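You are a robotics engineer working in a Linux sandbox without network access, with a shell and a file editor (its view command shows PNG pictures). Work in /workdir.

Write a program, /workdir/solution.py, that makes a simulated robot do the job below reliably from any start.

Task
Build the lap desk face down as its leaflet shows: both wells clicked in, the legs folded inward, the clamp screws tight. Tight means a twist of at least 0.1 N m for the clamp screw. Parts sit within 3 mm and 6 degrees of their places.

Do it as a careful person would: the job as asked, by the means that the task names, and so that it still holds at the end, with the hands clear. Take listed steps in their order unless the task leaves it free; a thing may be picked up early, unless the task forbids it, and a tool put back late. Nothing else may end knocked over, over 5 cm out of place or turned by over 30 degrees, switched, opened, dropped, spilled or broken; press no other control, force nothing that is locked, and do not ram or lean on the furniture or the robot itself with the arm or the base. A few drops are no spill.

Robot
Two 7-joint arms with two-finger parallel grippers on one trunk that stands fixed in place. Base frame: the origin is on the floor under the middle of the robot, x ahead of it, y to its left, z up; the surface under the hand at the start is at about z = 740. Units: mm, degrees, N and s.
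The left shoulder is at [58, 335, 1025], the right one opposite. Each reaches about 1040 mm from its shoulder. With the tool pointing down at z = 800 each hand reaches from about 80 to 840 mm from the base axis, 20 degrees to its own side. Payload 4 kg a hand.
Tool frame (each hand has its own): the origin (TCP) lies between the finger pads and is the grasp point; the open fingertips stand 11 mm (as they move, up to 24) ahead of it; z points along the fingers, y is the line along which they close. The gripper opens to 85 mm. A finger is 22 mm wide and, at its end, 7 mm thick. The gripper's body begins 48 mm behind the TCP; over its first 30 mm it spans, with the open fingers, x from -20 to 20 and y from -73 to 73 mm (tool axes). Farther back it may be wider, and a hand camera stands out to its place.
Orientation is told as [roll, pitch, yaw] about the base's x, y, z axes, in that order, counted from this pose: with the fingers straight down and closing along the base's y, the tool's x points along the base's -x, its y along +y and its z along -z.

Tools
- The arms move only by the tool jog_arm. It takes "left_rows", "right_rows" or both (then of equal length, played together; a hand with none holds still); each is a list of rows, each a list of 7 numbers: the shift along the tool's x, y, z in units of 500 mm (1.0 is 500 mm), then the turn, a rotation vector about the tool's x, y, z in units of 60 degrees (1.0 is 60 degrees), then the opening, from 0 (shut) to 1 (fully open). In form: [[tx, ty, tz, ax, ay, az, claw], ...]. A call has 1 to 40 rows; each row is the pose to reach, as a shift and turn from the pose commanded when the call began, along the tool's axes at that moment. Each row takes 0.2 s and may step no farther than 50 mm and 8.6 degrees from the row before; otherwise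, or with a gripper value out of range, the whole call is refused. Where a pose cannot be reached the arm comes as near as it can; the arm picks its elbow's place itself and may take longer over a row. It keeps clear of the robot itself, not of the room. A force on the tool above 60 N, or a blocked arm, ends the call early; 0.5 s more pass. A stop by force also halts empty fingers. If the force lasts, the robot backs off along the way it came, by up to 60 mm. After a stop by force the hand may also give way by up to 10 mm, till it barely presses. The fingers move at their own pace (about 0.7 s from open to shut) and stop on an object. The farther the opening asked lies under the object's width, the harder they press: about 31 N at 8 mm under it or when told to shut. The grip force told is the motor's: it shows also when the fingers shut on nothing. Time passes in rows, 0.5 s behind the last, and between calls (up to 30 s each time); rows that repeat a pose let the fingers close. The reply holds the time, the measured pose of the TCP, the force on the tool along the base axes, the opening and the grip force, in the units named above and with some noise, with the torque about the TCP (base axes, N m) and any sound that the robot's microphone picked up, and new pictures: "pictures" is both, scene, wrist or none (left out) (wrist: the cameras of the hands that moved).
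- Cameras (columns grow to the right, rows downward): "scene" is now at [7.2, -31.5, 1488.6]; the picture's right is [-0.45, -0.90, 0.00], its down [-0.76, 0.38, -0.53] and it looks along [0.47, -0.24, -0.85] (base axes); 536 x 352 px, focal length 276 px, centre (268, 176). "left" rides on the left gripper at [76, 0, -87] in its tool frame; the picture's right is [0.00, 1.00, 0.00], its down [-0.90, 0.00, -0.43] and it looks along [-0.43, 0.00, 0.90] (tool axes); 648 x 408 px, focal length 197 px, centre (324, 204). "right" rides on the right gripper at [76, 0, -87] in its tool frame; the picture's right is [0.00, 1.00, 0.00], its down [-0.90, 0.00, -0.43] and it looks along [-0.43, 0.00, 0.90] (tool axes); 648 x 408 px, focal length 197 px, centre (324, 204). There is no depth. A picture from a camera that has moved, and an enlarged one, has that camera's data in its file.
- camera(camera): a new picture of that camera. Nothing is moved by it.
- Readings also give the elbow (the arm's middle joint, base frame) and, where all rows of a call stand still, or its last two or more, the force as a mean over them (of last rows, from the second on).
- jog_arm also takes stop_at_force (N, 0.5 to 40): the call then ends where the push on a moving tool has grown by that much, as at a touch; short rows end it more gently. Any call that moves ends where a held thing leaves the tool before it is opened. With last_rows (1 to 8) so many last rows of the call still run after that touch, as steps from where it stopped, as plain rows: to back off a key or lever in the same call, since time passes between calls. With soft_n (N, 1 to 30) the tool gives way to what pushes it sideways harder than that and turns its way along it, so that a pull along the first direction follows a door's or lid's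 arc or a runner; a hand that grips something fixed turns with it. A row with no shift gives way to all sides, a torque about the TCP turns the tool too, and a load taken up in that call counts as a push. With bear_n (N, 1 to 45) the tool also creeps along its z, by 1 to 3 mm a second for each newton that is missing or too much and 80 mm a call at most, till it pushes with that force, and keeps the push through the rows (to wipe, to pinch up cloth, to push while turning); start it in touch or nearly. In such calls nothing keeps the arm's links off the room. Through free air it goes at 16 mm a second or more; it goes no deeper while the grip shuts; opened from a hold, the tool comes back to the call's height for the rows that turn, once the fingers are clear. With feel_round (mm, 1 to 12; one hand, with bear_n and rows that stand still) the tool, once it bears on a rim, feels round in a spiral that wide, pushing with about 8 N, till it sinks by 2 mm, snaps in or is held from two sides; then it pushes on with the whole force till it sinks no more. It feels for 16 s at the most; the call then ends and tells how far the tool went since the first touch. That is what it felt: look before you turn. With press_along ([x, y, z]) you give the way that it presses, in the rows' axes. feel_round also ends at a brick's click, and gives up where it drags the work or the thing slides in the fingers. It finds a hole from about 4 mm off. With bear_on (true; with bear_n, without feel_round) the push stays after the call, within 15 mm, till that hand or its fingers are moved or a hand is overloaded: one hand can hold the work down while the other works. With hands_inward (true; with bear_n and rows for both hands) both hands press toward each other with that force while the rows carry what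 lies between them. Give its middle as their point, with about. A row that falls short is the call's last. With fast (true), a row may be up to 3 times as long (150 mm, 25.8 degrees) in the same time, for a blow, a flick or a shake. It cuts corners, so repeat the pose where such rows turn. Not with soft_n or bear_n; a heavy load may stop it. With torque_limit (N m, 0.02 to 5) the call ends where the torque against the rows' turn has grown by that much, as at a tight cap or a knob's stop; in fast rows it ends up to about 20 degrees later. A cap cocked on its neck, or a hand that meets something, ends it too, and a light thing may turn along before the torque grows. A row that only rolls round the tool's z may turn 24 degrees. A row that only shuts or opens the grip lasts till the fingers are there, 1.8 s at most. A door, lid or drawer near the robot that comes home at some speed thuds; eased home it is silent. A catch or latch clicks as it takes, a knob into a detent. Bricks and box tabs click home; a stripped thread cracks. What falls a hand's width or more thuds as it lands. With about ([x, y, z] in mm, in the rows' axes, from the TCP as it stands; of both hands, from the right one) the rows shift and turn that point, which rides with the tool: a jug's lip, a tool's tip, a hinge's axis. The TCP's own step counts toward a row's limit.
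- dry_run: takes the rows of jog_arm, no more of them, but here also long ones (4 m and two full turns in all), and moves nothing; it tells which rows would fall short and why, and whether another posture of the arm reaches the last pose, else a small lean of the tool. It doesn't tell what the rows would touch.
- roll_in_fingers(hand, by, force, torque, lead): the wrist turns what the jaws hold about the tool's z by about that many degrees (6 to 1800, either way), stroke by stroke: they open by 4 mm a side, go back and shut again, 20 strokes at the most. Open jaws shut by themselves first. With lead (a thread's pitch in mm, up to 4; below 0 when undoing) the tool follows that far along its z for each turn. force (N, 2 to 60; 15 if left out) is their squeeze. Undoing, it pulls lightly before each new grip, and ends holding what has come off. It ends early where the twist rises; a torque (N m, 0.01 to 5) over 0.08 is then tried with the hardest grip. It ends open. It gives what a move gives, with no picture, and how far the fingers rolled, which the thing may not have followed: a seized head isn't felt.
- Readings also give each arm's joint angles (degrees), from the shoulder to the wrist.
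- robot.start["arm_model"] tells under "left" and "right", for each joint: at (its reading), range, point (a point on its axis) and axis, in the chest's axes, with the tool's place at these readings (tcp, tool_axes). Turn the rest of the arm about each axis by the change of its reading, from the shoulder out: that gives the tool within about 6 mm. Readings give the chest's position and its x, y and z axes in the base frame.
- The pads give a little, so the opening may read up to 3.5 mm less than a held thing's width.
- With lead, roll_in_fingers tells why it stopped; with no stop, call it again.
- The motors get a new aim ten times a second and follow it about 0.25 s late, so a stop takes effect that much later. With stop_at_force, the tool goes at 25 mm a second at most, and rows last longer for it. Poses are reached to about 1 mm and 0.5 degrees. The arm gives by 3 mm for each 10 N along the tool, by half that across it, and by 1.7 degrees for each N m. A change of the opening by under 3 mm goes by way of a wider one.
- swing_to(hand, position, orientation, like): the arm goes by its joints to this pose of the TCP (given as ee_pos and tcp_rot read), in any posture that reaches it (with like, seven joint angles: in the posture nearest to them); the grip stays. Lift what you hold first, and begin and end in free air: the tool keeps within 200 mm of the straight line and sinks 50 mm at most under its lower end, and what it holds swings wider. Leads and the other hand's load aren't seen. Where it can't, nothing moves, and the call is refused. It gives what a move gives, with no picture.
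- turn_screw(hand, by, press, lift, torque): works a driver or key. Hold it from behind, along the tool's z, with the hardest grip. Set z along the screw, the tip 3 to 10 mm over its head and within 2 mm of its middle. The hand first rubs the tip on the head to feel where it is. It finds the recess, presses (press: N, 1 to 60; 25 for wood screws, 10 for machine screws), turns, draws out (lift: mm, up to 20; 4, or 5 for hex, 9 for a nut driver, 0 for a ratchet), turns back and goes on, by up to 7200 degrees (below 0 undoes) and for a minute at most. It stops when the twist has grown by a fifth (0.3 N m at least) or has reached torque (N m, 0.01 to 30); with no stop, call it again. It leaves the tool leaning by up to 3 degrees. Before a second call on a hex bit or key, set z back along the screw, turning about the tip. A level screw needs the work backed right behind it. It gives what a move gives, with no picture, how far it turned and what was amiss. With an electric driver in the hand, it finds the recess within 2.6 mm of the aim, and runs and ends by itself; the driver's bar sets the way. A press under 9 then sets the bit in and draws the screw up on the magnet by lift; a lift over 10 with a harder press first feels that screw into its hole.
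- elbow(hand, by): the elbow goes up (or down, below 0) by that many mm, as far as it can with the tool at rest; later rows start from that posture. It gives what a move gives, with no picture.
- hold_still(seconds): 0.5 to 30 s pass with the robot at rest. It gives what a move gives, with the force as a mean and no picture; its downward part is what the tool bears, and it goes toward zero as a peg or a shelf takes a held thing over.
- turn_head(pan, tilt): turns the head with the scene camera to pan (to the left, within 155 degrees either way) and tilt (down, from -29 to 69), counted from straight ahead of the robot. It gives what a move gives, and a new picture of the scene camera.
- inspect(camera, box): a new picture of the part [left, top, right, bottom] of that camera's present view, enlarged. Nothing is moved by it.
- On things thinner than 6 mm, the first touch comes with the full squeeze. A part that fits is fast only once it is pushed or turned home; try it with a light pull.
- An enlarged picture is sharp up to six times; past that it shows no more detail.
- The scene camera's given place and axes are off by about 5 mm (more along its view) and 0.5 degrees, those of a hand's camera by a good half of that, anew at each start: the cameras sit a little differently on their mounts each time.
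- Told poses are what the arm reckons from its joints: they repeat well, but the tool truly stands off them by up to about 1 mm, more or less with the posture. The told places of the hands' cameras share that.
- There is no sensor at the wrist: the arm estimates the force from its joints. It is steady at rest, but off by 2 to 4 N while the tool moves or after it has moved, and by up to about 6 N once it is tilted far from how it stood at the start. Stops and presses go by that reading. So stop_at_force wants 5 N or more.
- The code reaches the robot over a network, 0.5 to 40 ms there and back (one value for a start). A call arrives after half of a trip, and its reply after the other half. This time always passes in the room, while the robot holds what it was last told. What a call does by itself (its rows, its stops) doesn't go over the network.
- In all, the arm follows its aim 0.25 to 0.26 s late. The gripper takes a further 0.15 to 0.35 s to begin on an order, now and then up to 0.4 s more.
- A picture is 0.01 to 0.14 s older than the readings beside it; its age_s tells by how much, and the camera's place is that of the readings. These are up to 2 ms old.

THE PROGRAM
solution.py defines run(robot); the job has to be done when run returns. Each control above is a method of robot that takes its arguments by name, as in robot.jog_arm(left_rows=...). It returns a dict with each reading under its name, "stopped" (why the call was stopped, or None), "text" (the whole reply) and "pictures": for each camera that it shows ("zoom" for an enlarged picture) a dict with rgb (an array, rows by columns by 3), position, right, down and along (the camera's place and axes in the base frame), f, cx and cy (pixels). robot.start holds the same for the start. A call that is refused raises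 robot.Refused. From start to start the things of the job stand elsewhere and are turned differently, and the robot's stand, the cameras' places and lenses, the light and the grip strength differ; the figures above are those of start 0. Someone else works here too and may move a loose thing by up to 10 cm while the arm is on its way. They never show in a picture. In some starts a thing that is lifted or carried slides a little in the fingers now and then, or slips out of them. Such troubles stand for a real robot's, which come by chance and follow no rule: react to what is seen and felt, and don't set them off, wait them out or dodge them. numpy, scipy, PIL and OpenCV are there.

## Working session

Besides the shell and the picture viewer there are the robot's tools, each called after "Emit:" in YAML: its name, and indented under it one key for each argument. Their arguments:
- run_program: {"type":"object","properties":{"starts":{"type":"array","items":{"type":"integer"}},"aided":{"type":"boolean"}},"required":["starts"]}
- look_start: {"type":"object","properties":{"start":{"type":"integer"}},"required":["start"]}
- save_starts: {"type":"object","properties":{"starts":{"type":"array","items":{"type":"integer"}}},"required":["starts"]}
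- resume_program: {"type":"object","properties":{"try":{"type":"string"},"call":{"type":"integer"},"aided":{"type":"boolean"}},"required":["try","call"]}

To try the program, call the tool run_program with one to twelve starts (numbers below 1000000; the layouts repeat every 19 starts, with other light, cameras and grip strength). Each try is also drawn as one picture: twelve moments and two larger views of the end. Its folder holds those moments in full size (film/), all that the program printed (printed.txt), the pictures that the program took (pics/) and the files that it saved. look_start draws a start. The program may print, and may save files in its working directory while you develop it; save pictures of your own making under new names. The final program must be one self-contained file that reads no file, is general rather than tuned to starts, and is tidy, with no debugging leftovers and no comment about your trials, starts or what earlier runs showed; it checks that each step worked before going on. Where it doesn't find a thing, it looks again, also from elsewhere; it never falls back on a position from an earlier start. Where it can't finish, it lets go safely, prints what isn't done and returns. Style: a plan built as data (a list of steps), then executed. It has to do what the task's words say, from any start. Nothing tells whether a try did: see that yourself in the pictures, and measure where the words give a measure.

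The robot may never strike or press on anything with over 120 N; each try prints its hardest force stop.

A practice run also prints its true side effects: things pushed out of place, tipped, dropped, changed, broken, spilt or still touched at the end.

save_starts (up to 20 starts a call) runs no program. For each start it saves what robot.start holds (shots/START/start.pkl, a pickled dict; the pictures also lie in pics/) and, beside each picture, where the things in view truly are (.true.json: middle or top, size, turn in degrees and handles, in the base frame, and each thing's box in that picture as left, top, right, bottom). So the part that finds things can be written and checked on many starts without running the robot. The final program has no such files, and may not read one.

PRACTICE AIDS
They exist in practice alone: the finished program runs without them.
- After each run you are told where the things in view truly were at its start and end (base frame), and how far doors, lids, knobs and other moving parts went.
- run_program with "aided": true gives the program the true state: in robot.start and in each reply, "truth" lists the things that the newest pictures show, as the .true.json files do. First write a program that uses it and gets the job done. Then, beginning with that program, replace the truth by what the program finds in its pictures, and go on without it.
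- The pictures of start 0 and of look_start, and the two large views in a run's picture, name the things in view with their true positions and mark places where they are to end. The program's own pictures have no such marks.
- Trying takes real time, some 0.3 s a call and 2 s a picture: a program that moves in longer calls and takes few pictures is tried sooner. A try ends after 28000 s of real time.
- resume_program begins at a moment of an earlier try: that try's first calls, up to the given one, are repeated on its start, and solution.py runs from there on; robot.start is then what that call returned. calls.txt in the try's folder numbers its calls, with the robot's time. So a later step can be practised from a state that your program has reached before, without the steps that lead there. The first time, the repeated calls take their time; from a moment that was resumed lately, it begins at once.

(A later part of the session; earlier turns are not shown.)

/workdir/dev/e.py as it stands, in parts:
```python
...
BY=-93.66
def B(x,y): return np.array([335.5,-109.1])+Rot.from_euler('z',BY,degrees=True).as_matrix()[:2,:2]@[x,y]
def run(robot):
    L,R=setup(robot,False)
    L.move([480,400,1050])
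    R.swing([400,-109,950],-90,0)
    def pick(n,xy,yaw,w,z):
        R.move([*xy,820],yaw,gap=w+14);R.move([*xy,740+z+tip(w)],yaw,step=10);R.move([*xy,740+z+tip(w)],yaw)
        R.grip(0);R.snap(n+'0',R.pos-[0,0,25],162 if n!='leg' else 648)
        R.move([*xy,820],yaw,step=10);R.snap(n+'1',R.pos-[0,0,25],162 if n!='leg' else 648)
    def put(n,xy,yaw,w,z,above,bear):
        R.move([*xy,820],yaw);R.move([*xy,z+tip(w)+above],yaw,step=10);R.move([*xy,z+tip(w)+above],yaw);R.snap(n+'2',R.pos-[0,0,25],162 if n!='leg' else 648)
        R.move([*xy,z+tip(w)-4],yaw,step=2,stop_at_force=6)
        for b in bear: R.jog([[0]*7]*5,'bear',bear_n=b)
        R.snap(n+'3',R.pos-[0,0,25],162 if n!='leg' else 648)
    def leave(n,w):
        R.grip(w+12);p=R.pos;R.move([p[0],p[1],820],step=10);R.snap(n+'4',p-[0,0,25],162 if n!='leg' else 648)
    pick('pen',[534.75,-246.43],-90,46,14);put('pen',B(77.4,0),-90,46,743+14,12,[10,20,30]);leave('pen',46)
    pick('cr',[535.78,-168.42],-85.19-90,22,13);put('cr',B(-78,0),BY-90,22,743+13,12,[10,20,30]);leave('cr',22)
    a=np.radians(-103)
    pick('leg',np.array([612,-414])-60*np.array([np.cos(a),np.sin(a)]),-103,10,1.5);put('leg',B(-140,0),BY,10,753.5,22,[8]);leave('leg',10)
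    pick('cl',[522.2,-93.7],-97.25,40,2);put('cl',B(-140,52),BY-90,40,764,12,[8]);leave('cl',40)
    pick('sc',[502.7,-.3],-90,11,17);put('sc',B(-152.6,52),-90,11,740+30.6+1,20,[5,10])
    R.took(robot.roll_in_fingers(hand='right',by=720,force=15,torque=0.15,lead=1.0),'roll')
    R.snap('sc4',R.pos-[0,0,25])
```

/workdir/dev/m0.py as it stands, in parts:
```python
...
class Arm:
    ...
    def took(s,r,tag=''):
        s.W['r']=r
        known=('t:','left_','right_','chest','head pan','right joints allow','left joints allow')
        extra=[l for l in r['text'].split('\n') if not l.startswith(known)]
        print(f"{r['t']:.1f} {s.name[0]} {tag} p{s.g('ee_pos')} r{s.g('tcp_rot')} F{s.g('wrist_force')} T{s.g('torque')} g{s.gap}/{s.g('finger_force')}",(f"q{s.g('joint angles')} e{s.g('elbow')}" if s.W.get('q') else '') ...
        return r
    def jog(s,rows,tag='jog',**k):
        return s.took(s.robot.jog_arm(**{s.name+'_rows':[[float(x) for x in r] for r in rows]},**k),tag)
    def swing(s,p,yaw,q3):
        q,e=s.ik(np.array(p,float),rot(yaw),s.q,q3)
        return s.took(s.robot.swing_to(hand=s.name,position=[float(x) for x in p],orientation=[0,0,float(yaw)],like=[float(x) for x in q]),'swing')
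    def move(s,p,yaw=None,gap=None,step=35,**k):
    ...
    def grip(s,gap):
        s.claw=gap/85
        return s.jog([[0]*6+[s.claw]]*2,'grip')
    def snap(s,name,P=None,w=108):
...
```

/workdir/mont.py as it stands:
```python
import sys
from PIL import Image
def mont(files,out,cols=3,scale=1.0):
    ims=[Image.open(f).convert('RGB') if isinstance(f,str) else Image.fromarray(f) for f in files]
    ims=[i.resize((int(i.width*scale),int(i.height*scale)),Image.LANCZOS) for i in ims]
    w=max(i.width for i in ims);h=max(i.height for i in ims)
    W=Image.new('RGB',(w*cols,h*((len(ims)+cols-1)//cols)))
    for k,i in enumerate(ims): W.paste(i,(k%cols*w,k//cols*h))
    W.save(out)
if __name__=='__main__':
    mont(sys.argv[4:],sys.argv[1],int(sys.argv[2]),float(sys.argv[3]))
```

View /workdir/v/a.png

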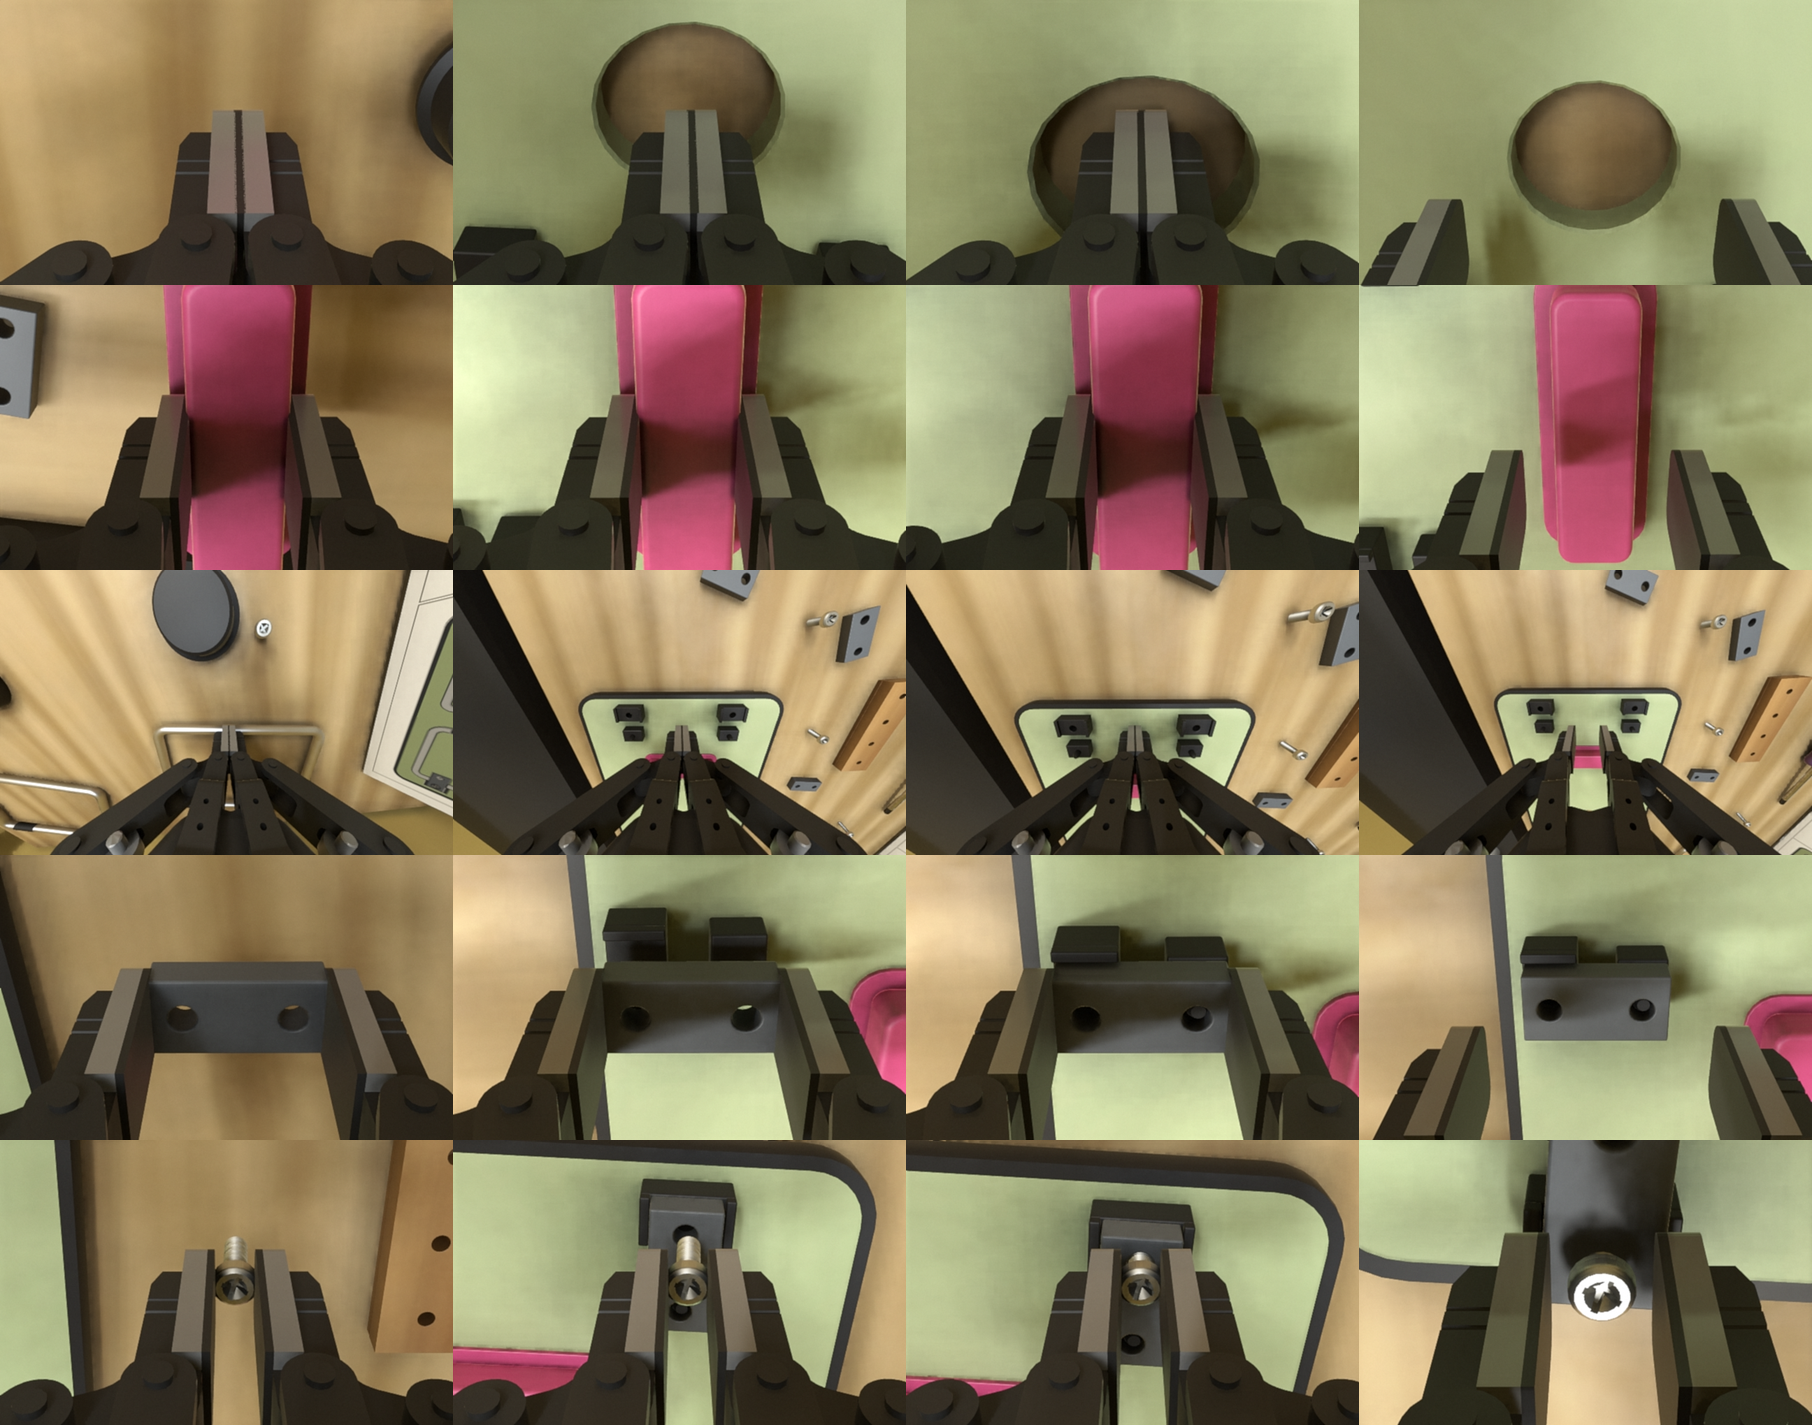

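```bash
cd /workdir; tail -3 runs/006_start0/calls.txt; python3 - <<'E'
s=open('dev/e.py').read()
a=s.index("    pick('pen'")
s=s[:a].replace("    L.move([480,400,1050])\n    R.swing([400,-109,950],-90,0)\n","")+'''
    for i in range(3):
        r=R.took(robot.roll_in_fingers(hand='right',by=1080,force=15,torque=0.15,lead=1.0),'roll')
        c=R.snap(f'r{i}',R.pos-[0,0,25]);print([t for t in c['truth'] if 'screw' in t['name'] and t['centre'][2]>755])
        if r['fingers rolled']<1000: break
    print(r['text'])
    R.grip(0)
    for i in range(4):
        R.jog([[0,0,0,0,0,k*2/60,0] for k in (1,2,3,4,4,4,4,4,4)],'twist');R.snap(f'q{i}',R.pos-[0,0,25])
    leave('sc',11)
    a=np.radians(-103)
    pick('leg',np.array([618,-417])-60*np.array([np.cos(a),np.sin(a)]),-13,10,1.5);put('leg',B(140,0),BY-90,10,753.5,22,[8]);leave('leg',10)
    pick('pen',[623,-262],-90,46,14);put('pen',B(77.4,0),-90,46,743+14,12,[10,20]);leave('pen',46)
'''
s=s.replace("np.array([618,-417])-60*np.array([np.cos(a),np.sin(a)]),-13","np.array([335,-434])-60*np.array([np.cos(a),np.sin(a)]),155").replace("radians(-103)","radians(-115)").replace("B(140,0),BY-90","B(140,0),BY+90")
open('dev/e.py','w').write(s)
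E
cat dev/m0.py dev/e.py > solution.py
```

```text
89 126.1 s inspect
90 175.0 s roll_in_fingers
91 175.0 s inspect
```

Emit:
resume_program:
  try: "006_start0"
  call: 90
  aided: true

```text
start 0: the program ran to its end; ended at 315 s after 49 calls; force stops 0; side effects: none; picture: runs/007_start0/film.png
truly, at the start (base frame, mm): desk board middle [336.0, -109.0, 755.0], turned -94.0 degrees; folding leg middle [335.0, -434.0, 745.0], turned -115.0 degrees; folding leg middle [612.0, -414.0, 745.0], turned -103.0 degrees; leg clamp middle [389.0, 153.0, 744.0], turned 158.0 degrees; leg clamp middle [522.0, -94.0, 744.0], turned -7.0 degrees; leg clamp middle [507.0, 103.0, 744.0], turned 104.0 degrees; leg clamp middle [611.0, 143.0, 744.0], turned -54.0 degrees; clamp screw middle [465.0, 117.0, 751.0], turned 125.0 degrees; clamp screw middle [663.0, -279.0, 751.0], turned -66.0 degrees; clamp screw middle [503.0, 0.0, 751.0], turned 69.0 degrees; clamp screw middle [627.0, -212.0, 751.0], turned 61.0 degrees; pen well middle [535.0, -247.0, 753.0], turned 98.0 degrees; crayon well middle [536.0, -169.0, 752.0], turned -85.0 degrees; bangle middle [525.0, 250.0, 747.0], turned 130.0 degrees; bangle middle [520.0, 345.0, 747.0], turned -150.0 degrees; bangle middle [620.0, 250.0, 747.0], turned -173.0 degrees
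truly, at the end (base frame, mm): desk board middle [335.0, -110.0, 755.0], turned -93.0 degrees; folding leg middle [331.0, -189.0, 757.0], turned 87.0 degrees; folding leg middle [618.0, -417.0, 745.0], turned -103.0 degrees; leg clamp middle [389.0, 153.0, 744.0], turned 158.0 degrees; leg clamp middle [395.0, 27.0, 767.0], turned -93.0 degrees; leg clamp middle [507.0, 103.0, 744.0], turned 104.0 degrees; leg clamp middle [611.0, 143.0, 744.0], turned -54.0 degrees; clamp screw middle [465.0, 117.0, 751.0], turned 125.0 degrees; clamp screw middle [663.0, -279.0, 751.0], turned -66.0 degrees; clamp screw middle [395.0, 40.0, 767.0], turned -52.0 degrees; clamp screw middle [627.0, -212.0, 751.0], turned 61.0 degrees; pen well middle [330.0, -187.0, 757.0], turned 102.0 degrees; crayon well middle [339.0, -32.0, 756.0], turned -93.0 degrees; bangle middle [520.0, 345.0, 747.0], turned -150.0 degrees; screw holder middle [570.0, 0.0, 746.0], turned -90.0 degrees; carrying bar middle [500.0, 510.0, 746.0], turned -88.0 degrees
5] g9.9/30.9 
275.5 r move p[326.8, -249.0, 819.7] r[-0.1, 0.2, -3.8] F[0.0, -0.5, -1.5] T[0.12, -0.01, -0.02] g9.9/30.5 
277.1 r move p[326.7, -249.0, 800.3] r[0.1, -0.4, -3.7] F[0.0, 0.1, -1.8] T[0.06, -0.08, -0.2] g9.9/30.9 
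278.2 r move p[326.6, -248.7, 799.1] r[0.2, 0.0, -3.7] F[-0.8, 0.4, -1.8] T[-0.02, -0.12, -0.08] g9.9/30.8 
280.7 r move p[326.3, -249.2, 784.9] r[-0.2, 0.5, -3.6] F[-0.9, -1.4, -1.6] T[0.22, -0.06, -0.05] g9.9/31.4  stopped in row 10 (right hand): the force on the tool changed by as much as was asked; the commanded pose now lies on the row's line, as far along as the tool got
282.2 r bear p[326.6, -249.1, 779.8] r[-0.2, -0.3, -3.3] F[1.5, -0.9, 0.0] T[-0.07, -0.1, 0.14] g9.9/31.1 
283.6 r grip p[326.6, -248.0, 778.5] r[-0.4, 0.3, -3.3] F[0.1, 0.1, -2.2] T[0.04, -0.01, -0.03] g22.5/0.0 
285.5 r move p[326.6, -248.5, 820.3] r[0.1, 0.0, -3.4] F[-0.2, 0.7, -1.7] T[-0.06, 0.04, 0.05] g22.5/0.1 
293.8 r move p[622.8, -262.9, 820.5] r[0.0, 0.2, -90.3] F[-0.4, 0.6, -0.5] T[-0.01, 0.03, -0.1] g60.3/0.2 
295.7 r move p[622.8, -262.1, 775.2] r[0.2, -0.5, -89.8] F[0.0, -0.5, 0.0] T[0.12, 0.04, 0.07] g60.3/0.0 
296.8 r move p[623.3, -262.0, 775.1] r[0.0, 0.2, -89.8] F[0.5, -0.5, -0.7] T[0.15, 0.13, 0.08] g60.3/0.1 
298.7 r grip p[623.2, -262.1, 775.2] r[0.0, 0.2, -89.8] F[0.7, -0.8, -0.3] T[0.19, 0.14, 0.03] g45.9/30.4 
300.6 r move p[622.8, -261.6, 819.4] r[0.0, 0.2, -90.3] F[0.3, 0.3, -1.8] T[-0.03, 0.12, -0.1] g45.9/30.7 
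303.4 r move p[330.9, -187.2, 820.9] r[-0.1, 0.0, -89.8] F[0.1, 0.0, -0.9] T[0.15, 0.07, 0.01] g45.9/30.2 
305.1 r move p[330.7, -185.7, 789.6] r[-0.1, -0.1, -90.3] F[-0.5, 1.5, -0.2] T[-0.03, -0.13, 0.0] g45.9/31.0 
306.2 r move p[330.3, -186.7, 790.6] r[-0.1, -0.1, -89.8] F[-0.1, 0.3, -1.8] T[0.1, 0.03, -0.01] g45.9/30.7 
308.5 r move p[330.2, -187.6, 778.3] r[0.0, 0.2, -89.8] F[-0.9, -3.5, 0.7] T[0.01, 0.18, 0.04] g45.9/30.6  heard: snap stopped in row 9 (right hand): the force on the tool changed by as much as was asked; the commanded pose now lies on the row's line, as far along as the tool got
310.0 r bear p[330.2, -187.6, 778.3] r[0.0, 0.2, -89.8] F[-2.1, -3.0, 10.0] T[-0.13, 0.2, 0.03] g45.9/30.5 
311.5 r bear p[330.2, -187.7, 778.3] r[0.0, 0.3, -89.7] F[-3.5, -3.6, 19.2] T[-0.09, 0.19, 0.12] g45.9/31.1 
313.3 r grip p[330.2, -187.7, 778.3] r[0.0, 0.3, -89.7] F[-0.2, 1.1, 0.0] T[-0.16, 0.06, -0.04] g57.9/0.0 
315.2 r move p[330.3, -186.6, 814.7] r[0.2, -0.1, -90.0] F[-0.1, 0.0, -0.7] T[0.06, 0.02, -0.12] g57.9/0.0
```

```bash
cd /workdir; R=$(ls -d runs/007*); cat $R/printed.txt | sed 's/(right hand).*asked.*//' | head -42; python3 mont.py v/a.png 4 .7 $R/r[01].png $R/q[03].png $R/{leg,pen}[1-4].png
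```

```text
245.1 r roll p[396.7, 39.5, 798.1] r[0.6, 0.3, 19.9] F[0.3, 0.1, -1.4] T[0.11, 0.03, 0.09] g16.5/0.0  fingers rolled: 790.0 strokes: 5
[{'name': 'clamp screw', 'centre': [397.0, 40.0, 767.0], 'size': [11.0, 11.0, 21.0], 'yaw': -27.0, 'tilt': 0, 'foot_top_z': [756.0, 777.0]}]
t: 245.1
left_ee_pos: [480.0, 400.2, 1049.7]
left_tcp_rot: [0.1, 0.0, 0.0]
left_wrist_force: [-0.7, -0.7, 1.4]
left_mean force: [-0.82, -0.97, 1.0]
left_torque: [0.05, 0.01, 0.01]
left_finger_gap: 85.2
left_finger_force: 0.0
left_joint angles: [-42.3, 23.0, -48.3, 85.1, 17.3, 79.6, 173.1]
left_elbow: [173.0, 442.9, 1414.0]
right_ee_pos: [396.7, 39.5, 798.1]
right_tcp_rot: [0.6, 0.3, 19.9]
right_wrist_force: [0.3, 0.1, -1.4]
right_mean force: [0.19, -0.35, -1.16]
right_torque: [0.11, 0.03, 0.09]
right_finger_gap: 16.5
right_finger_force: 0.0
right_joint angles: [73.3, 48.7, 44.0, 95.4, -41.5, 53.5, -173.1]
right_elbow: [158.1, -25.9, 1298.8]
chest position: [0.1, -0.2, 1024.7]
chest axes: [[1.0, 0.0, 0.0], [0.0, 1.0, 0.0], [0.0, 0.0, 1.0]]
head pan, tilt: [-26.5, 58.1]
fingers rolled: 790.0
strokes: 5
246.6 r grip p[396.7, 39.5, 798.0] r[0.6, 0.3, 19.9] F[0.1, -0.4, -1.1] T[0.15, 0.0, 0.08] g10.8/30.7 
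248.9 r twist p[396.7, 39.5, 798.0] r[0.7, 0.4, 12.3] F[0.5, -0.4, 1.7] T[0.12, 0.09, 0.01] g10.8/30.7 
251.3 r twist p[396.3, 39.7, 798.1] r[0.4, 0.4, 4.2] F[-0.9, -1.4, -0.7] T[0.25, 0.23, 0.02] g10.8/31.2 
253.6 r twist p[396.7, 39.4, 798.1] r[0.2, 0.5, -3.8] F[-1.6, -2.5, 0.2] T[0.11, -0.01, -0.05] g10.8/29.9 
254.9 r twist p[395.4, 38.8, 797.8] r[0.3, 0.5, -5.3] F[1.8, 1.5, -1.1] T[0.34, 0.05, 0.03] g10.8/31.0  right hand out of reach, approached as far as the arm can: row 3 (row 3: joint 7 at its end (1 is at the shoulder); short by 2.0 mm and 4.0 degrees)
256.4 r grip p[395.1, 38.3, 797.6] r[0.3, 0.5, -5.3] F[-0.8, 0.2, -0.7] T[0.16, -0.1, 0.0] g23.1/0.0 
257.9 r move p[395.0, 37.9, 819.6] r[0.1, 0.1, -5.3] F[0.4, 1.6, -0.9] T[-0.09, 0.08, -0.09] g23.1/0.1 
263.3 r move p[358.9, -379.2, 820.0] r[-0.3, -0.1, 154.9] F[-0.3, 0.9, -2.0] T[-0.08, 0.02, -0.05] g23.1/0.0 
265.4 r move p[359.9, -380.1, 765.7] r[0.2, -0.2, 154.8] F[0.2, -0.3, 0.2] T[0.2, 0.1, -0.08] g23.1/0.1 
266.5 r move p[360.8, -379.6, 765.5] r[0.2, 0.2, 155.2] F[-0.7, 1.7, -0.7] T[-0.1, -0.1, 0.03] g23.1/0.0 
268.0 r grip p[360.7, -379.6, 765.5] r[0.2, 0.2, 155.2] F[-0.2, 0.9, -0.4] T[-0.03, -0.04, 0.0] g9.9/30.7 
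270.2 r move p[360.3, -379.6, 820.1] r[-0.2, 0.0, 155.0] F[-1.6, -0.4, -1.7] T[0.08, -0.3, -0.05] g9.9/30.9 
275.5 r move p[326.8, -249.0, 819.7] r[-0.1, 0.2, -3.8] F[0.0, -0.5, -1.5] T[0.12, -0.01, -0.02] g9.9/30.5 
277.1 r move p[326.7, -249.0, 800.3] r[0.1, -0.4, -3.7] F[0.0, 0.1, -1.8] T[0.06, -0.08, -0.2] g9.9/30.9 
278.2 r move p[326.6, -248.7, 799.1] r[0.2, 0.0, -3.7] F[-0.8, 0.4, -1.8] T[-0.02, -0.12, -0.08] g9.9/30.8 
280.7 r move p[326.3, -249.2, 784.9] r[-0.2, 0.5, -3.6] F[-0.9, -1.4, -1.6] T[0.22, -0.06, -0.05] g9.9/31.4  stopped in row 10 
```

View /workdir/v/a.png

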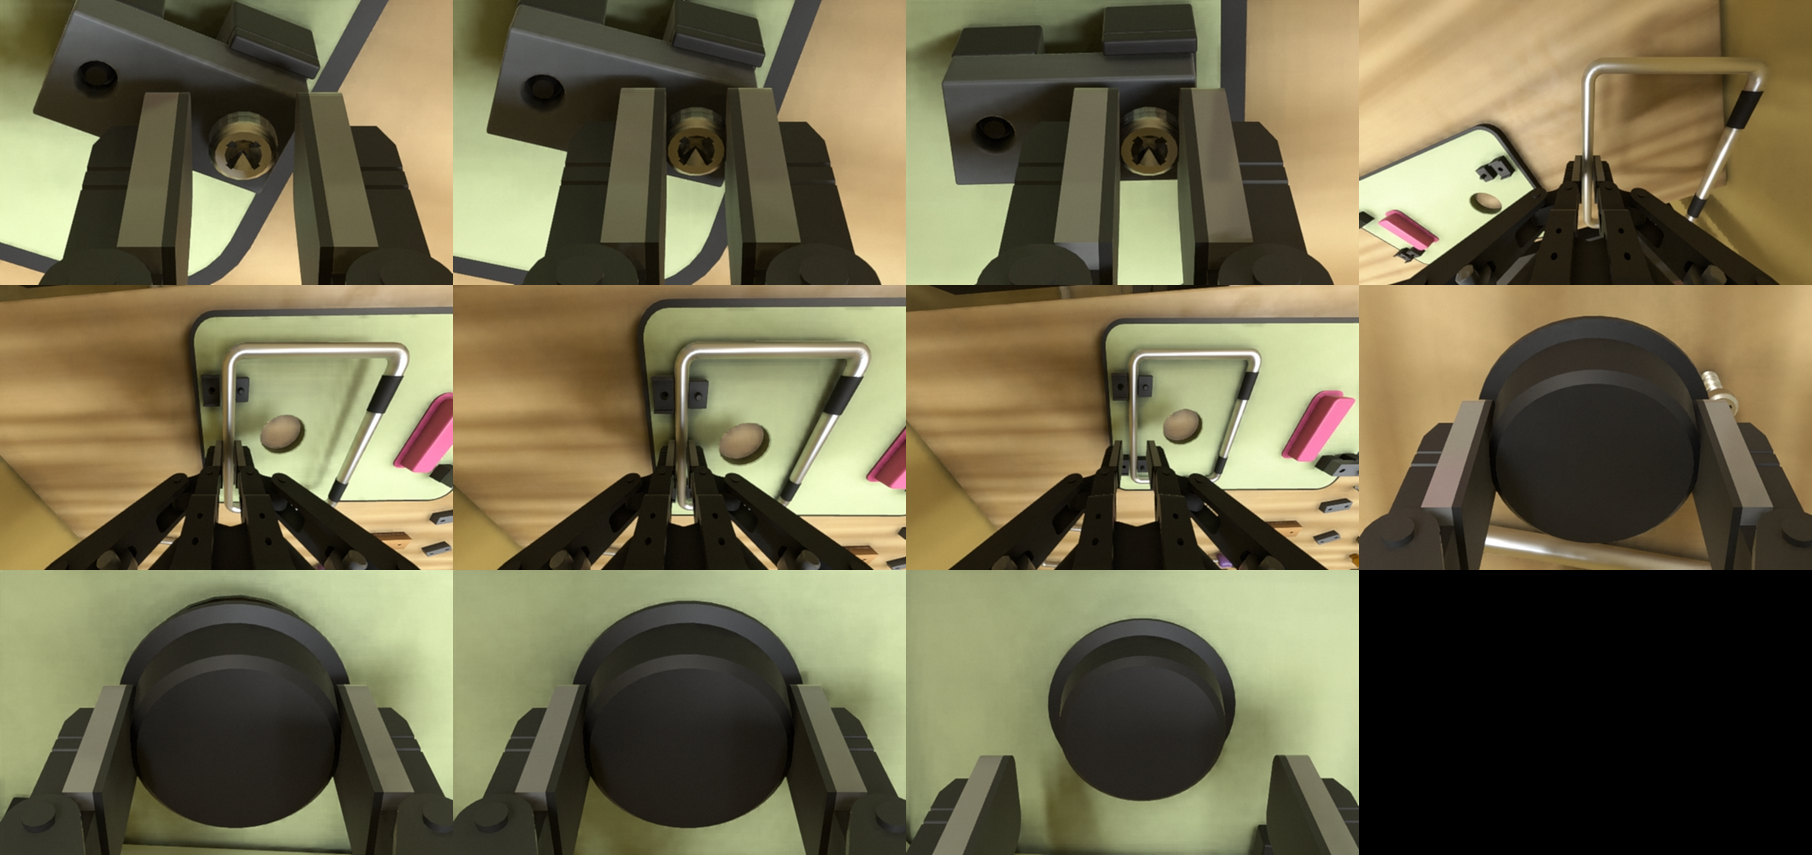

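```bash
cd /workdir
python3 - <<'E'
s=open('dev/e.py').read()
a=s.index("    def pick")
s=s[:a]+'''
    def tr(n):
        c=R.snap(n,R.pos-[0,0,25]);print('   TRUTH',[(t['centre'],t['yaw']) for t in c['truth'] if 'screw' in t['name'] and t['centre'][2]>755 or 'board' in t['name']])
    def tq(n=10):
        T=np.array([robot.hold_still(seconds=.5)['right_torque'] for i in range(n)]);print('   TQ',T.mean(0).round(3),T.std(0).round(3))
    def turn(a,step=24,**k):
        n=int(np.ceil(abs(a)/step));R.jog([[0,0,0,0,0,a*i/n/60,R.claw] for i in list(range(1,n+1))+[n]],'turn %d'%a,**k)
    R.W['q']=1
    p=R.pos;R.grip(19)
    R.move([397,39.7,790],step=2,stop_at_force=6);z=R.pos[2]
    R.move([397,39.7,z+1.2]);tr('a')
    turn(-40);tq()
    for i in range(4):
        R.grip(0);turn(240);tr(f'b{i}')
        if i==0: tq()
        R.grip(19);turn(-240)
    for j in range(2):
        R.grip(0)
        for i in range(6):
            turn(40,10);tr(f'c{j}{i}');tq(6)
        R.grip(19);tq(6);turn(-240)
'''
open('dev/e.py','w').write(s)
E
cat dev/m0.py dev/e.py > solution.py
```

```text
(no output)
```

Emit:
resume_program:
  try: "006_start0"
  call: 90
  aided: true

```text
start 0: the program ran to its end; ended at 363 s after 159 calls; force stops 0; side effects: ld clamp1 is still touched; picture: runs/008_start0/film.png
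truly, at the start (base frame, mm): desk board middle [336.0, -109.0, 755.0], turned -94.0 degrees; folding leg middle [335.0, -434.0, 745.0], turned -115.0 degrees; folding leg middle [612.0, -414.0, 745.0], turned -103.0 degrees; leg clamp middle [389.0, 153.0, 744.0], turned 158.0 degrees; leg clamp middle [522.0, -94.0, 744.0], turned -7.0 degrees; leg clamp middle [507.0, 103.0, 744.0], turned 104.0 degrees; leg clamp middle [611.0, 143.0, 744.0], turned -54.0 degrees; clamp screw middle [465.0, 117.0, 751.0], turned 125.0 degrees; clamp screw middle [663.0, -279.0, 751.0], turned -66.0 degrees; clamp screw middle [503.0, 0.0, 751.0], turned 69.0 degrees; clamp screw middle [627.0, -212.0, 751.0], turned 61.0 degrees; pen well middle [535.0, -247.0, 753.0], turned 98.0 degrees; crayon well middle [536.0, -169.0, 752.0], turned -85.0 degrees; bangle middle [525.0, 250.0, 747.0], turned 130.0 degrees; bangle middle [520.0, 345.0, 747.0], turned -150.0 degrees; bangle middle [620.0, 250.0, 747.0], turned -173.0 degrees
truly, at the end (base frame, mm): desk board middle [331.0, -109.0, 755.0], turned -94.0 degrees; folding leg middle [335.0, -434.0, 745.0], turned -115.0 degrees; folding leg middle [618.0, -417.0, 745.0], turned -103.0 degrees; leg clamp middle [389.0, 153.0, 744.0], turned 158.0 degrees; leg clamp middle [393.0, 27.0, 767.0], turned -92.0 degrees; leg clamp middle [507.0, 103.0, 744.0], turned 104.0 degrees; leg clamp middle [611.0, 143.0, 744.0], turned -54.0 degrees; clamp screw middle [465.0, 117.0, 751.0], turned 125.0 degrees; clamp screw middle [663.0, -279.0, 751.0], turned -66.0 degrees; clamp screw middle [394.0, 40.0, 766.0], turned -177.0 degrees; clamp screw middle [627.0, -212.0, 751.0], turned 61.0 degrees; pen well middle [623.0, -262.0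, 753.0], turned 102.0 degrees; crayon well middle [337.0, -31.0, 756.0], turned -94.0 degrees; screw holder middle [570.0, 0.0, 746.0], turned -90.0 degrees; bangle middle [525.0, 250.0, 747.0], turned 130.0 degrees; assembly screwdriver middle [677.0, -76.0, 755.0], turned -85.0 degrees
.0, 0.9, -2.1] T[0.0, -0.03, -0.05] g19.2/0.0 q[20.5, 53.0, -47.4, 93.3, 45.8, 55.0, -29.1] e[375.0, -220.1, 1282.0]
304.4 r grip p[394.8, 39.5, 796.1] r[-0.1, 0.0, -124.8] F[-0.2, 1.0, 0.8] T[-0.04, 0.0, -0.06] g10.5/31.0 q[20.5, 52.9, -47.4, 93.3, 45.7, 54.9, -29.0] e[374.0, -219.9, 1282.0]
305.9 r turn 40 p[394.8, 39.6, 796.0] r[-0.4, -0.1, -164.8] F[-1.1, -1.1, -1.2] T[0.28, 0.03, -0.02] g10.5/29.9 q[24.9, 49.2, -38.1, 93.6, 36.9, 50.2, -62.4] e[350.0, -203.0, 1302.8]
   TRUTH [([332.0, -109.0, 755.0], -94.0), ([395.0, 40.0, 766.0], 22.0)]
   TQ [ 0.212  0.052 -0.02 ] [0.013 0.016 0.008]
313.6 r turn 40 p[394.8, 39.7, 795.9] r[-0.3, -0.3, 155.2] F[-0.3, 1.2, -0.8] T[-0.18, 0.07, -0.07] g10.5/30.7 q[30.3, 46.3, -28.2, 93.9, 27.6, 46.7, -95.1] e[324.0, -182.9, 1318.1]
   TRUTH [([332.0, -109.0, 755.0], -94.0), ([395.0, 40.0, 766.0], -18.0)]
   TQ [-0.09   0.06  -0.068] [0.023 0.023 0.009]
321.2 r turn 40 p[394.9, 39.9, 795.9] r[-0.1, -0.3, 115.0] F[2.0, -0.1, -0.8] T[0.09, 0.3, 0.0] g10.5/30.6 q[36.5, 44.1, -17.7, 94.2, 17.2, 44.3, -127.0] e[296.9, -161.1, 1327.9]
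   TRUTH [([332.0, -109.0, 755.0], -94.0), ([395.0, 40.0, 766.0], -58.0)]
   TQ [ 0.032  0.297 -0.045] [0.056 0.092 0.029]
328.9 r turn 40 p[395.0, 40.0, 796.0] r[-0.1, -0.3, 75.2] F[0.0, 2.1, -0.6] T[0.13, -0.18, 0.02] g10.5/30.8 q[43.2, 42.7, -7.2, 94.6, 7.1, 42.8, -158.5] e[270.9, -139.2, 1333.9]
   TRUTH [([332.0, -109.0, 755.0], -94.0), ([395.0, 40.0, 766.0], -98.0)]
   TQ [ 0.087 -0.153 -0.02 ] [0.067 0.054 0.026]
336.5 r turn 40 p[395.0, 39.4, 796.0] r[0.4, -0.3, 35.2] F[0.6, 0.8, -0.8] T[-0.07, 0.2, -0.02] g10.5/31.3 q[62.3, 43.7, 23.8, 95.6, -23.5, 45.4, -172.5] e[201.1, -74.0, 1326.9]
   TRUTH [([332.0, -109.0, 755.0], -94.0), ([395.0, 39.0, 766.0], -138.0)]
   TQ [0.185 0.088 0.027] [0.087 0.039 0.022]
345.0 r turn 40 p[394.3, 39.5, 796.2] r[0.1, -0.1, -4.6] F[-1.6, -0.7, 1.7] T[0.19, 0.04, 0.04] g10.5/31.1 q[88.1, 84.7, 100.6, 96.4, -83.5, 99.8, -175.1] e[87.0, 88.8, 1058.0]
   TRUTH [([331.0, -109.0, 755.0], -94.0), ([394.0, 40.0, 766.0], -177.0)]
   TQ [0.235 0.107 0.005] [0.039 0.02  0.017]
352.5 r grip p[394.8, 39.5, 795.8] r[0.2, 0.0, -4.6] F[0.1, 1.0, -0.5] T[0.05, 0.08, 0.06] g19.2/0.0 q[88.0, 84.6, 100.5, 96.4, -83.5, 99.8, -175.1] e[88.1, 88.8, 1057.9]
   TQ [0.082 0.073 0.022] [0.015 0.026 0.009]
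362.5 r turn -240 p[394.5, 39.6, 795.7] r[0.0, 0.0, -124.8] F[-0.3, 0.8, 0.1] T[0.02, 0.01, 0.03] g19.2/0.0 q[20.6, 52.9, -47.4, 93.4, 45.9, 54.9, -29.3] e[374.1, -220.1, 1282.0]
```

```bash
cd /workdir; R=$(ls -d runs/008*); cat $R/printed.txt | sed 's/(right hand).*asked.*//; s/ q\[.*, \([-0-9.]*\)\] e/ q7 \1 e/' | grep -v " grip "
```

```text
177.8 r move p[397.4, 39.8, 795.4] r[0.2, 0.1, 90.4] F[-0.1, 0.2, 0.9] T[0.09, -0.06, 0.04] g19.2/0.4 q7 -111.9 e[185.0, -54.0, 1316.0] stopped in row 7 
178.9 r move p[397.0, 39.6, 796.5] r[0.2, 0.0, 90.4] F[0.4, 0.4, -1.3] T[0.11, -0.02, -0.05] g19.2/0.0 q7 -111.9 e[184.8, -54.0, 1317.1]
   TRUTH [([336.0, -109.0, 755.0], -93.0), ([397.0, 40.0, 769.0], 66.0)]
180.1 r turn -40 p[396.5, 39.4, 796.3] r[-0.3, -0.1, 130.5] F[-0.1, 0.4, -0.5] T[-0.01, 0.02, -0.07] g19.2/0.1 q7 -93.3 e[246.0, -116.0, 1335.2]
   TQ [ 0.123  0.033 -0.091] [0.048 0.067 0.022]
196.8 r turn 240 p[395.4, 39.1, 795.8] r[0.1, 0.0, -5.0] F[1.3, -1.2, 1.6] T[-0.07, 0.04, 0.01] g10.8/31.6 q7 -175.5 e[106.0, 86.8, 991.0] right hand out of reach, approached as far as the arm can: row 6 (row 6: joint 7 at its end (1 is at the shoulder); short by 2.0 mm and 9.0 degrees)
   TRUTH [([335.0, -110.0, 755.0], -93.0), ([395.0, 39.0, 769.0], -69.0)]
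   TQ [ 0.025  0.013 -0.027] [0.024 0.039 0.016]
212.1 r turn -240 p[394.8, 39.7, 796.1] r[0.2, 0.1, -124.7] F[0.4, 0.9, -0.6] T[-0.06, 0.2, -0.12] g19.5/0.2 q7 -15.7 e[323.0, -180.8, 1318.2]
217.7 r turn 240 p[394.7, 40.4, 795.7] r[0.0, -0.1, -4.8] F[-0.5, -1.1, 0.3] T[0.2, 0.12, -0.08] g10.8/30.7 q7 -175.7 e[86.0, 88.9, 1062.0]
   TRUTH [([334.0, -109.0, 755.0], -93.0), ([395.0, 40.0, 768.0], 52.0)]
222.8 r turn -240 p[395.1, 39.8, 796.0] r[0.0, 0.1, -124.6] F[0.0, 0.7, 0.2] T[0.03, 0.08, -0.11] g19.5/0.0 q7 -30.1 e[378.1, -222.9, 1279.0]
227.9 r turn 240 p[394.1, 40.3, 795.8] r[0.1, 0.1, -4.7] F[0.2, 3.1, -1.6] T[0.02, -0.07, -0.15] g10.8/30.8 q7 -175.5 e[86.9, 89.0, 1059.8]
   TRUTH [([334.0, -108.0, 755.0], -94.0), ([398.0, 40.0, 768.0], 173.0)]
233.1 r turn -240 p[395.3, 39.6, 795.6] r[-0.1, 0.1, -124.8] F[0.7, -0.2, 0.4] T[0.1, 0.15, 0.02] g18.9/0.5 q7 -29.7 e[376.9, -222.0, 1278.9]
238.2 r turn 240 p[393.9, 40.0, 796.1] r[0.0, 0.1, -4.9] F[-0.9, -1.8, -0.4] T[0.1, 0.24, -0.02] g10.5/31.3 q7 -175.7 e[87.0, 89.1, 1060.2]
   TRUTH [([330.0, -109.0, 755.0], -94.0), ([391.0, 40.0, 767.0], -69.0)]
243.4 r turn -240 p[394.7, 39.5, 795.8] r[0.0, 0.2, -124.9] F[1.7, -0.5, 0.3] T[0.03, 0.17, 0.0] g19.2/0.3 q7 -29.9 e[375.8, -222.1, 1279.9]
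246.2 r turn 40 p[395.5, 39.3, 796.0] r[-0.2, -0.3, -165.0] F[-1.5, -0.4, -1.4] T[0.28, -0.08, -0.09] g10.5/30.7 q7 -62.9 e[351.9, -203.9, 1301.0]
   TRUTH [([331.0, -110.0, 755.0], -94.0), ([394.0, 39.0, 767.0], -109.0)]
   TQ [ 0.298  0.005 -0.002] [0.05  0.06  0.025]
253.9 r turn 40 p[394.7, 38.7, 796.1] r[0.0, -0.2, 155.1] F[-0.5, -2.1, -1.0] T[0.01, 0.1, 0.02] g10.5/30.5 q7 -95.8 e[326.2, -184.1, 1317.0]
   TRUTH [([331.0, -109.0, 755.0], -94.0), ([394.0, 39.0, 767.0], -142.0)]
   TQ [0.028 0.032 0.02 ] [0.087 0.071 0.022]
261.5 r turn 40 p[394.5, 39.5, 796.1] r[0.0, -0.1, 115.1] F[-1.6, -2.7, -0.9] T[0.13, -0.11, 0.03] g10.5/31.1 q7 -127.7 e[299.1, -162.2, 1328.0]
   TRUTH [([332.0, -108.0, 755.0], -94.0), ([394.0, 40.0, 767.0], 180.0)]
   TQ [ 0.102 -0.093 -0.023] [0.066 0.054 0.044]
269.2 r turn 40 p[394.9, 39.4, 796.0] r[0.0, -0.1, 75.0] F[0.8, -0.2, -0.8] T[0.01, 0.28, -0.08] g10.5/30.6 q7 -158.8 e[272.9, -140.0, 1334.0]
   TRUTH [([332.0, -108.0, 755.0], -94.0), ([395.0, 40.0, 766.0], 141.0)]
   TQ [-0.078  0.04  -0.11 ] [0.049 0.037 0.024]
276.8 r turn 40 p[394.3, 39.7, 796.0] r[0.1, 0.0, 35.2] F[-0.9, 1.7, -1.1] T[0.0, -0.05, -0.22] g10.5/31.0 q7 -173.7 e[203.2, -75.0, 1326.9]
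   TRUTH [([332.0, -108.0, 755.0], -94.0), ([395.0, 40.0, 766.0], 101.0)]
   TQ [ 0.055 -0.09  -0.218] [0.018 0.016 0.009]
285.4 r turn 40 p[394.0, 39.6, 796.2] r[0.2, 0.0, -4.8] F[-0.8, -1.0, 1.7] T[0.08, 0.03, 0.06] g10.5/30.4 q7 -175.2 e[87.1, 89.1, 1057.0]
   TRUTH [([332.0, -109.0, 755.0], -94.0), ([395.0, 40.0, 766.0], 62.0)]
   TQ [0.153 0.14  0.05 ] [0.066 0.02  0.013]
   TQ [ 0.112 -0.09   0.043] [0.036 0.012 0.005]
302.9 r turn -240 p[395.0, 39.4, 795.8] r[-0.1, 0.0, -124.7] F[0.0, 0.9, -2.1] T[0.0, -0.03, -0.05] g19.2/0.0 q7 -29.1 e[375.0, -220.1, 1282.0]
305.9 r turn 40 p[394.8, 39.6, 796.0] r[-0.4, -0.1, -164.8] F[-1.1, -1.1, -1.2] T[0.28, 0.03, -0.02] g10.5/29.9 q7 -62.4 e[350.0, -203.0, 1302.8]
   TRUTH [([332.0, -109.0, 755.0], -94.0), ([395.0, 40.0, 766.0], 22.0)]
   TQ [ 0.212  0.052 -0.02 ] [0.013 0.016 0.008]
313.6 r turn 40 p[394.8, 39.7, 795.9] r[-0.3, -0.3, 155.2] F[-0.3, 1.2, -0.8] T[-0.18, 0.07, -0.07] g10.5/30.7 q7 -95.1 e[324.0, -182.9, 1318.1]
   TRUTH [([332.0, -109.0, 755.0], -94.0), ([395.0, 40.0, 766.0], -18.0)]
   TQ [-0.09   0.06  -0.068] [0.023 0.023 0.009]
321.2 r turn 40 p[394.9, 39.9, 795.9] r[-0.1, -0.3, 115.0] F[2.0, -0.1, -0.8] T[0.09, 0.3, 0.0] g10.5/30.6 q7 -127.0 e[296.9, -161.1, 1327.9]
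   TRUTH [([332.0, -109.0, 755.0], -94.0), ([395.0, 40.0, 766.0], -58.0)]
   TQ [ 0.032  0.297 -0.045] [0.056 0.092 0.029]
328.9 r turn 40 p[395.0, 40.0, 796.0] r[-0.1, -0.3, 75.2] F[0.0, 2.1, -0.6] T[0.13, -0.18, 0.02] g10.5/30.8 q7 -158.5 e[270.9, -139.2, 1333.9]
   TRUTH [([332.0, -109.0, 755.0], -94.0), ([395.0, 40.0, 766.0], -98.0)]
   TQ [ 0.087 -0.153 -0.02 ] [0.067 0.054 0.026]
336.5 r turn 40 p[395.0, 39.4, 796.0] r[0.4, -0.3, 35.2] F[0.6, 0.8, -0.8] T[-0.07, 0.2, -0.02] g10.5/31.3 q7 -172.5 e[201.1, -74.0, 1326.9]
   TRUTH [([332.0, -109.0, 755.0], -94.0), ([395.0, 39.0, 766.0], -138.0)]
   TQ [0.185 0.088 0.027] [0.087 0.039 0.022]
345.0 r turn 40 p[394.3, 39.5, 796.2] r[0.1, -0.1, -4.6] F[-1.6, -0.7, 1.7] T[0.19, 0.04, 0.04] g10.5/31.1 q7 -175.1 e[87.0, 88.8, 1058.0]
   TRUTH [([331.0, -109.0, 755.0], -94.0), ([394.0, 40.0, 766.0], -177.0)]
   TQ [0.235 0.107 0.005] [0.039 0.02  0.017]
   TQ [0.082 0.073 0.022] [0.015 0.026 0.009]
362.5 r turn -240 p[394.5, 39.6, 795.7] r[0.0, 0.0, -124.8] F[-0.3, 0.8, 0.1] T[0.02, 0.01, 0.03] g19.2/0.0 q7 -29.3 e[374.1, -220.1, 1282.0]
```

```bash
cd /workdir; R=$(ls -d runs/008*); grep -c heard $R/printed.txt; python3 - <<'E'
from mont import mont
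import cv2
mont([cv2.imread(f'runs/008_start0/{n}.png')[90:320,190:460,::-1].copy() for n in 'a b0 b1 b2 b3 c00 c01 c02 c03 c04 c05 c10 c11 c12 c13 c14 c15'.split()],'v/a.png',6,1.1)
E
tail -2 $R/calls.txt
```

```text
0
248 358.6 s hold_still
249 362.5 s jog_arm
```

View /workdir/v/a.png

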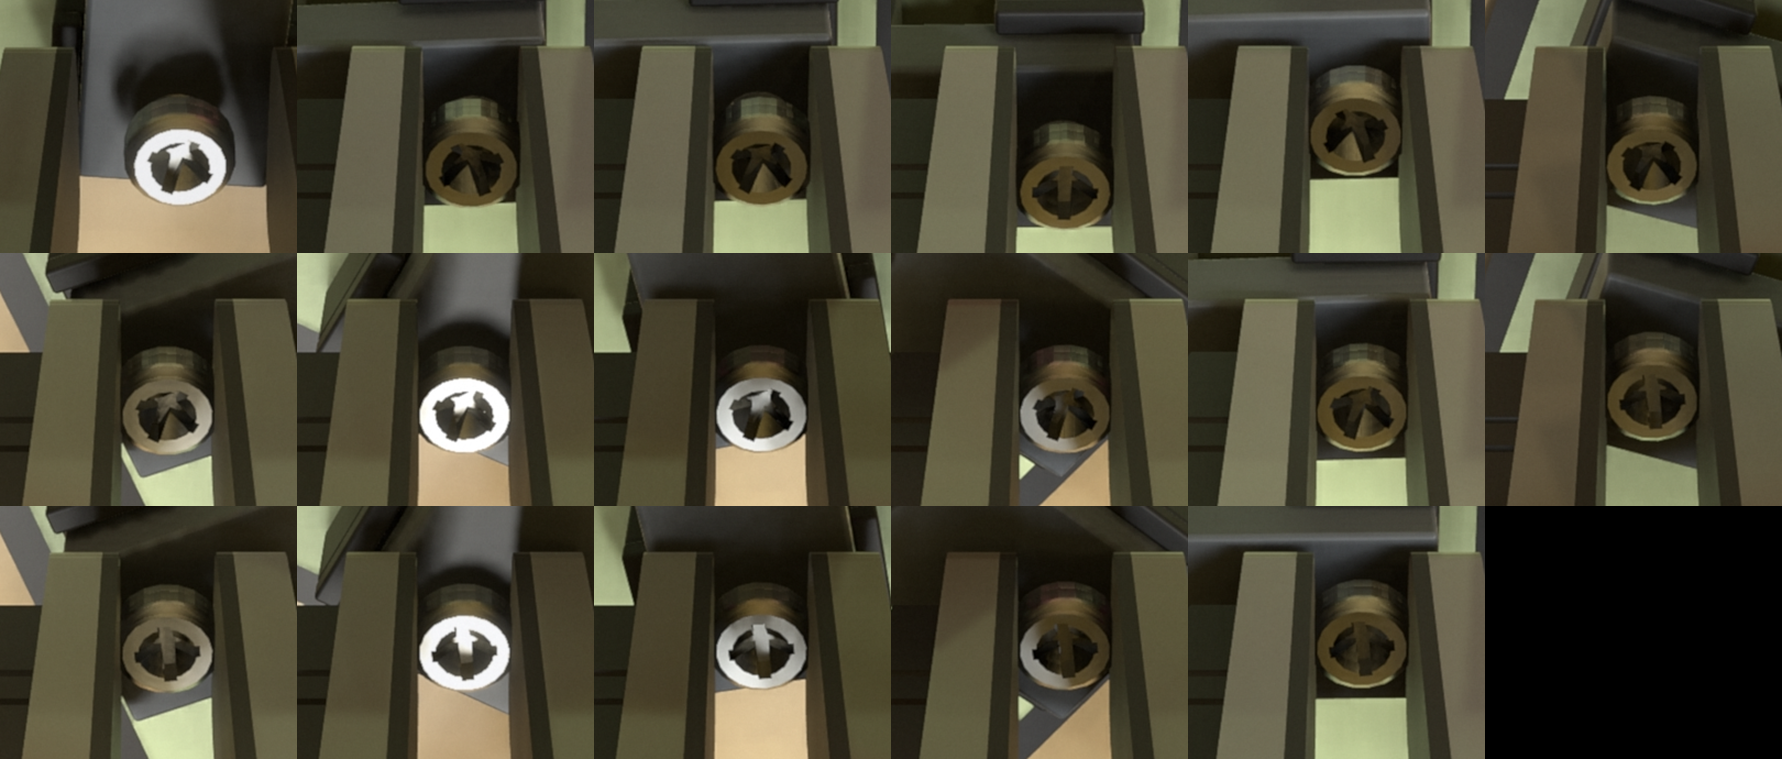

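```bash
cd /workdir; python3 - <<'E'
s=open('dev/e.py').read()
a=s.index("    p=R.pos;R.grip(19)")
s=s[:a]+'''
    R.W['q']=0
    R.move([394.8,39.7,796.6]);turn(-100)
    for j in range(3):
        R.grip(0)
        for i in range(7):
            turn(40,20);tr(f'c{j}{i}');tq(3)
        R.grip(19);tq(3);turn(-280)
'''
open('dev/e.py','w').write(s)
E
cat dev/m0.py dev/e.py > solution.py
```

```text
(no output)
```

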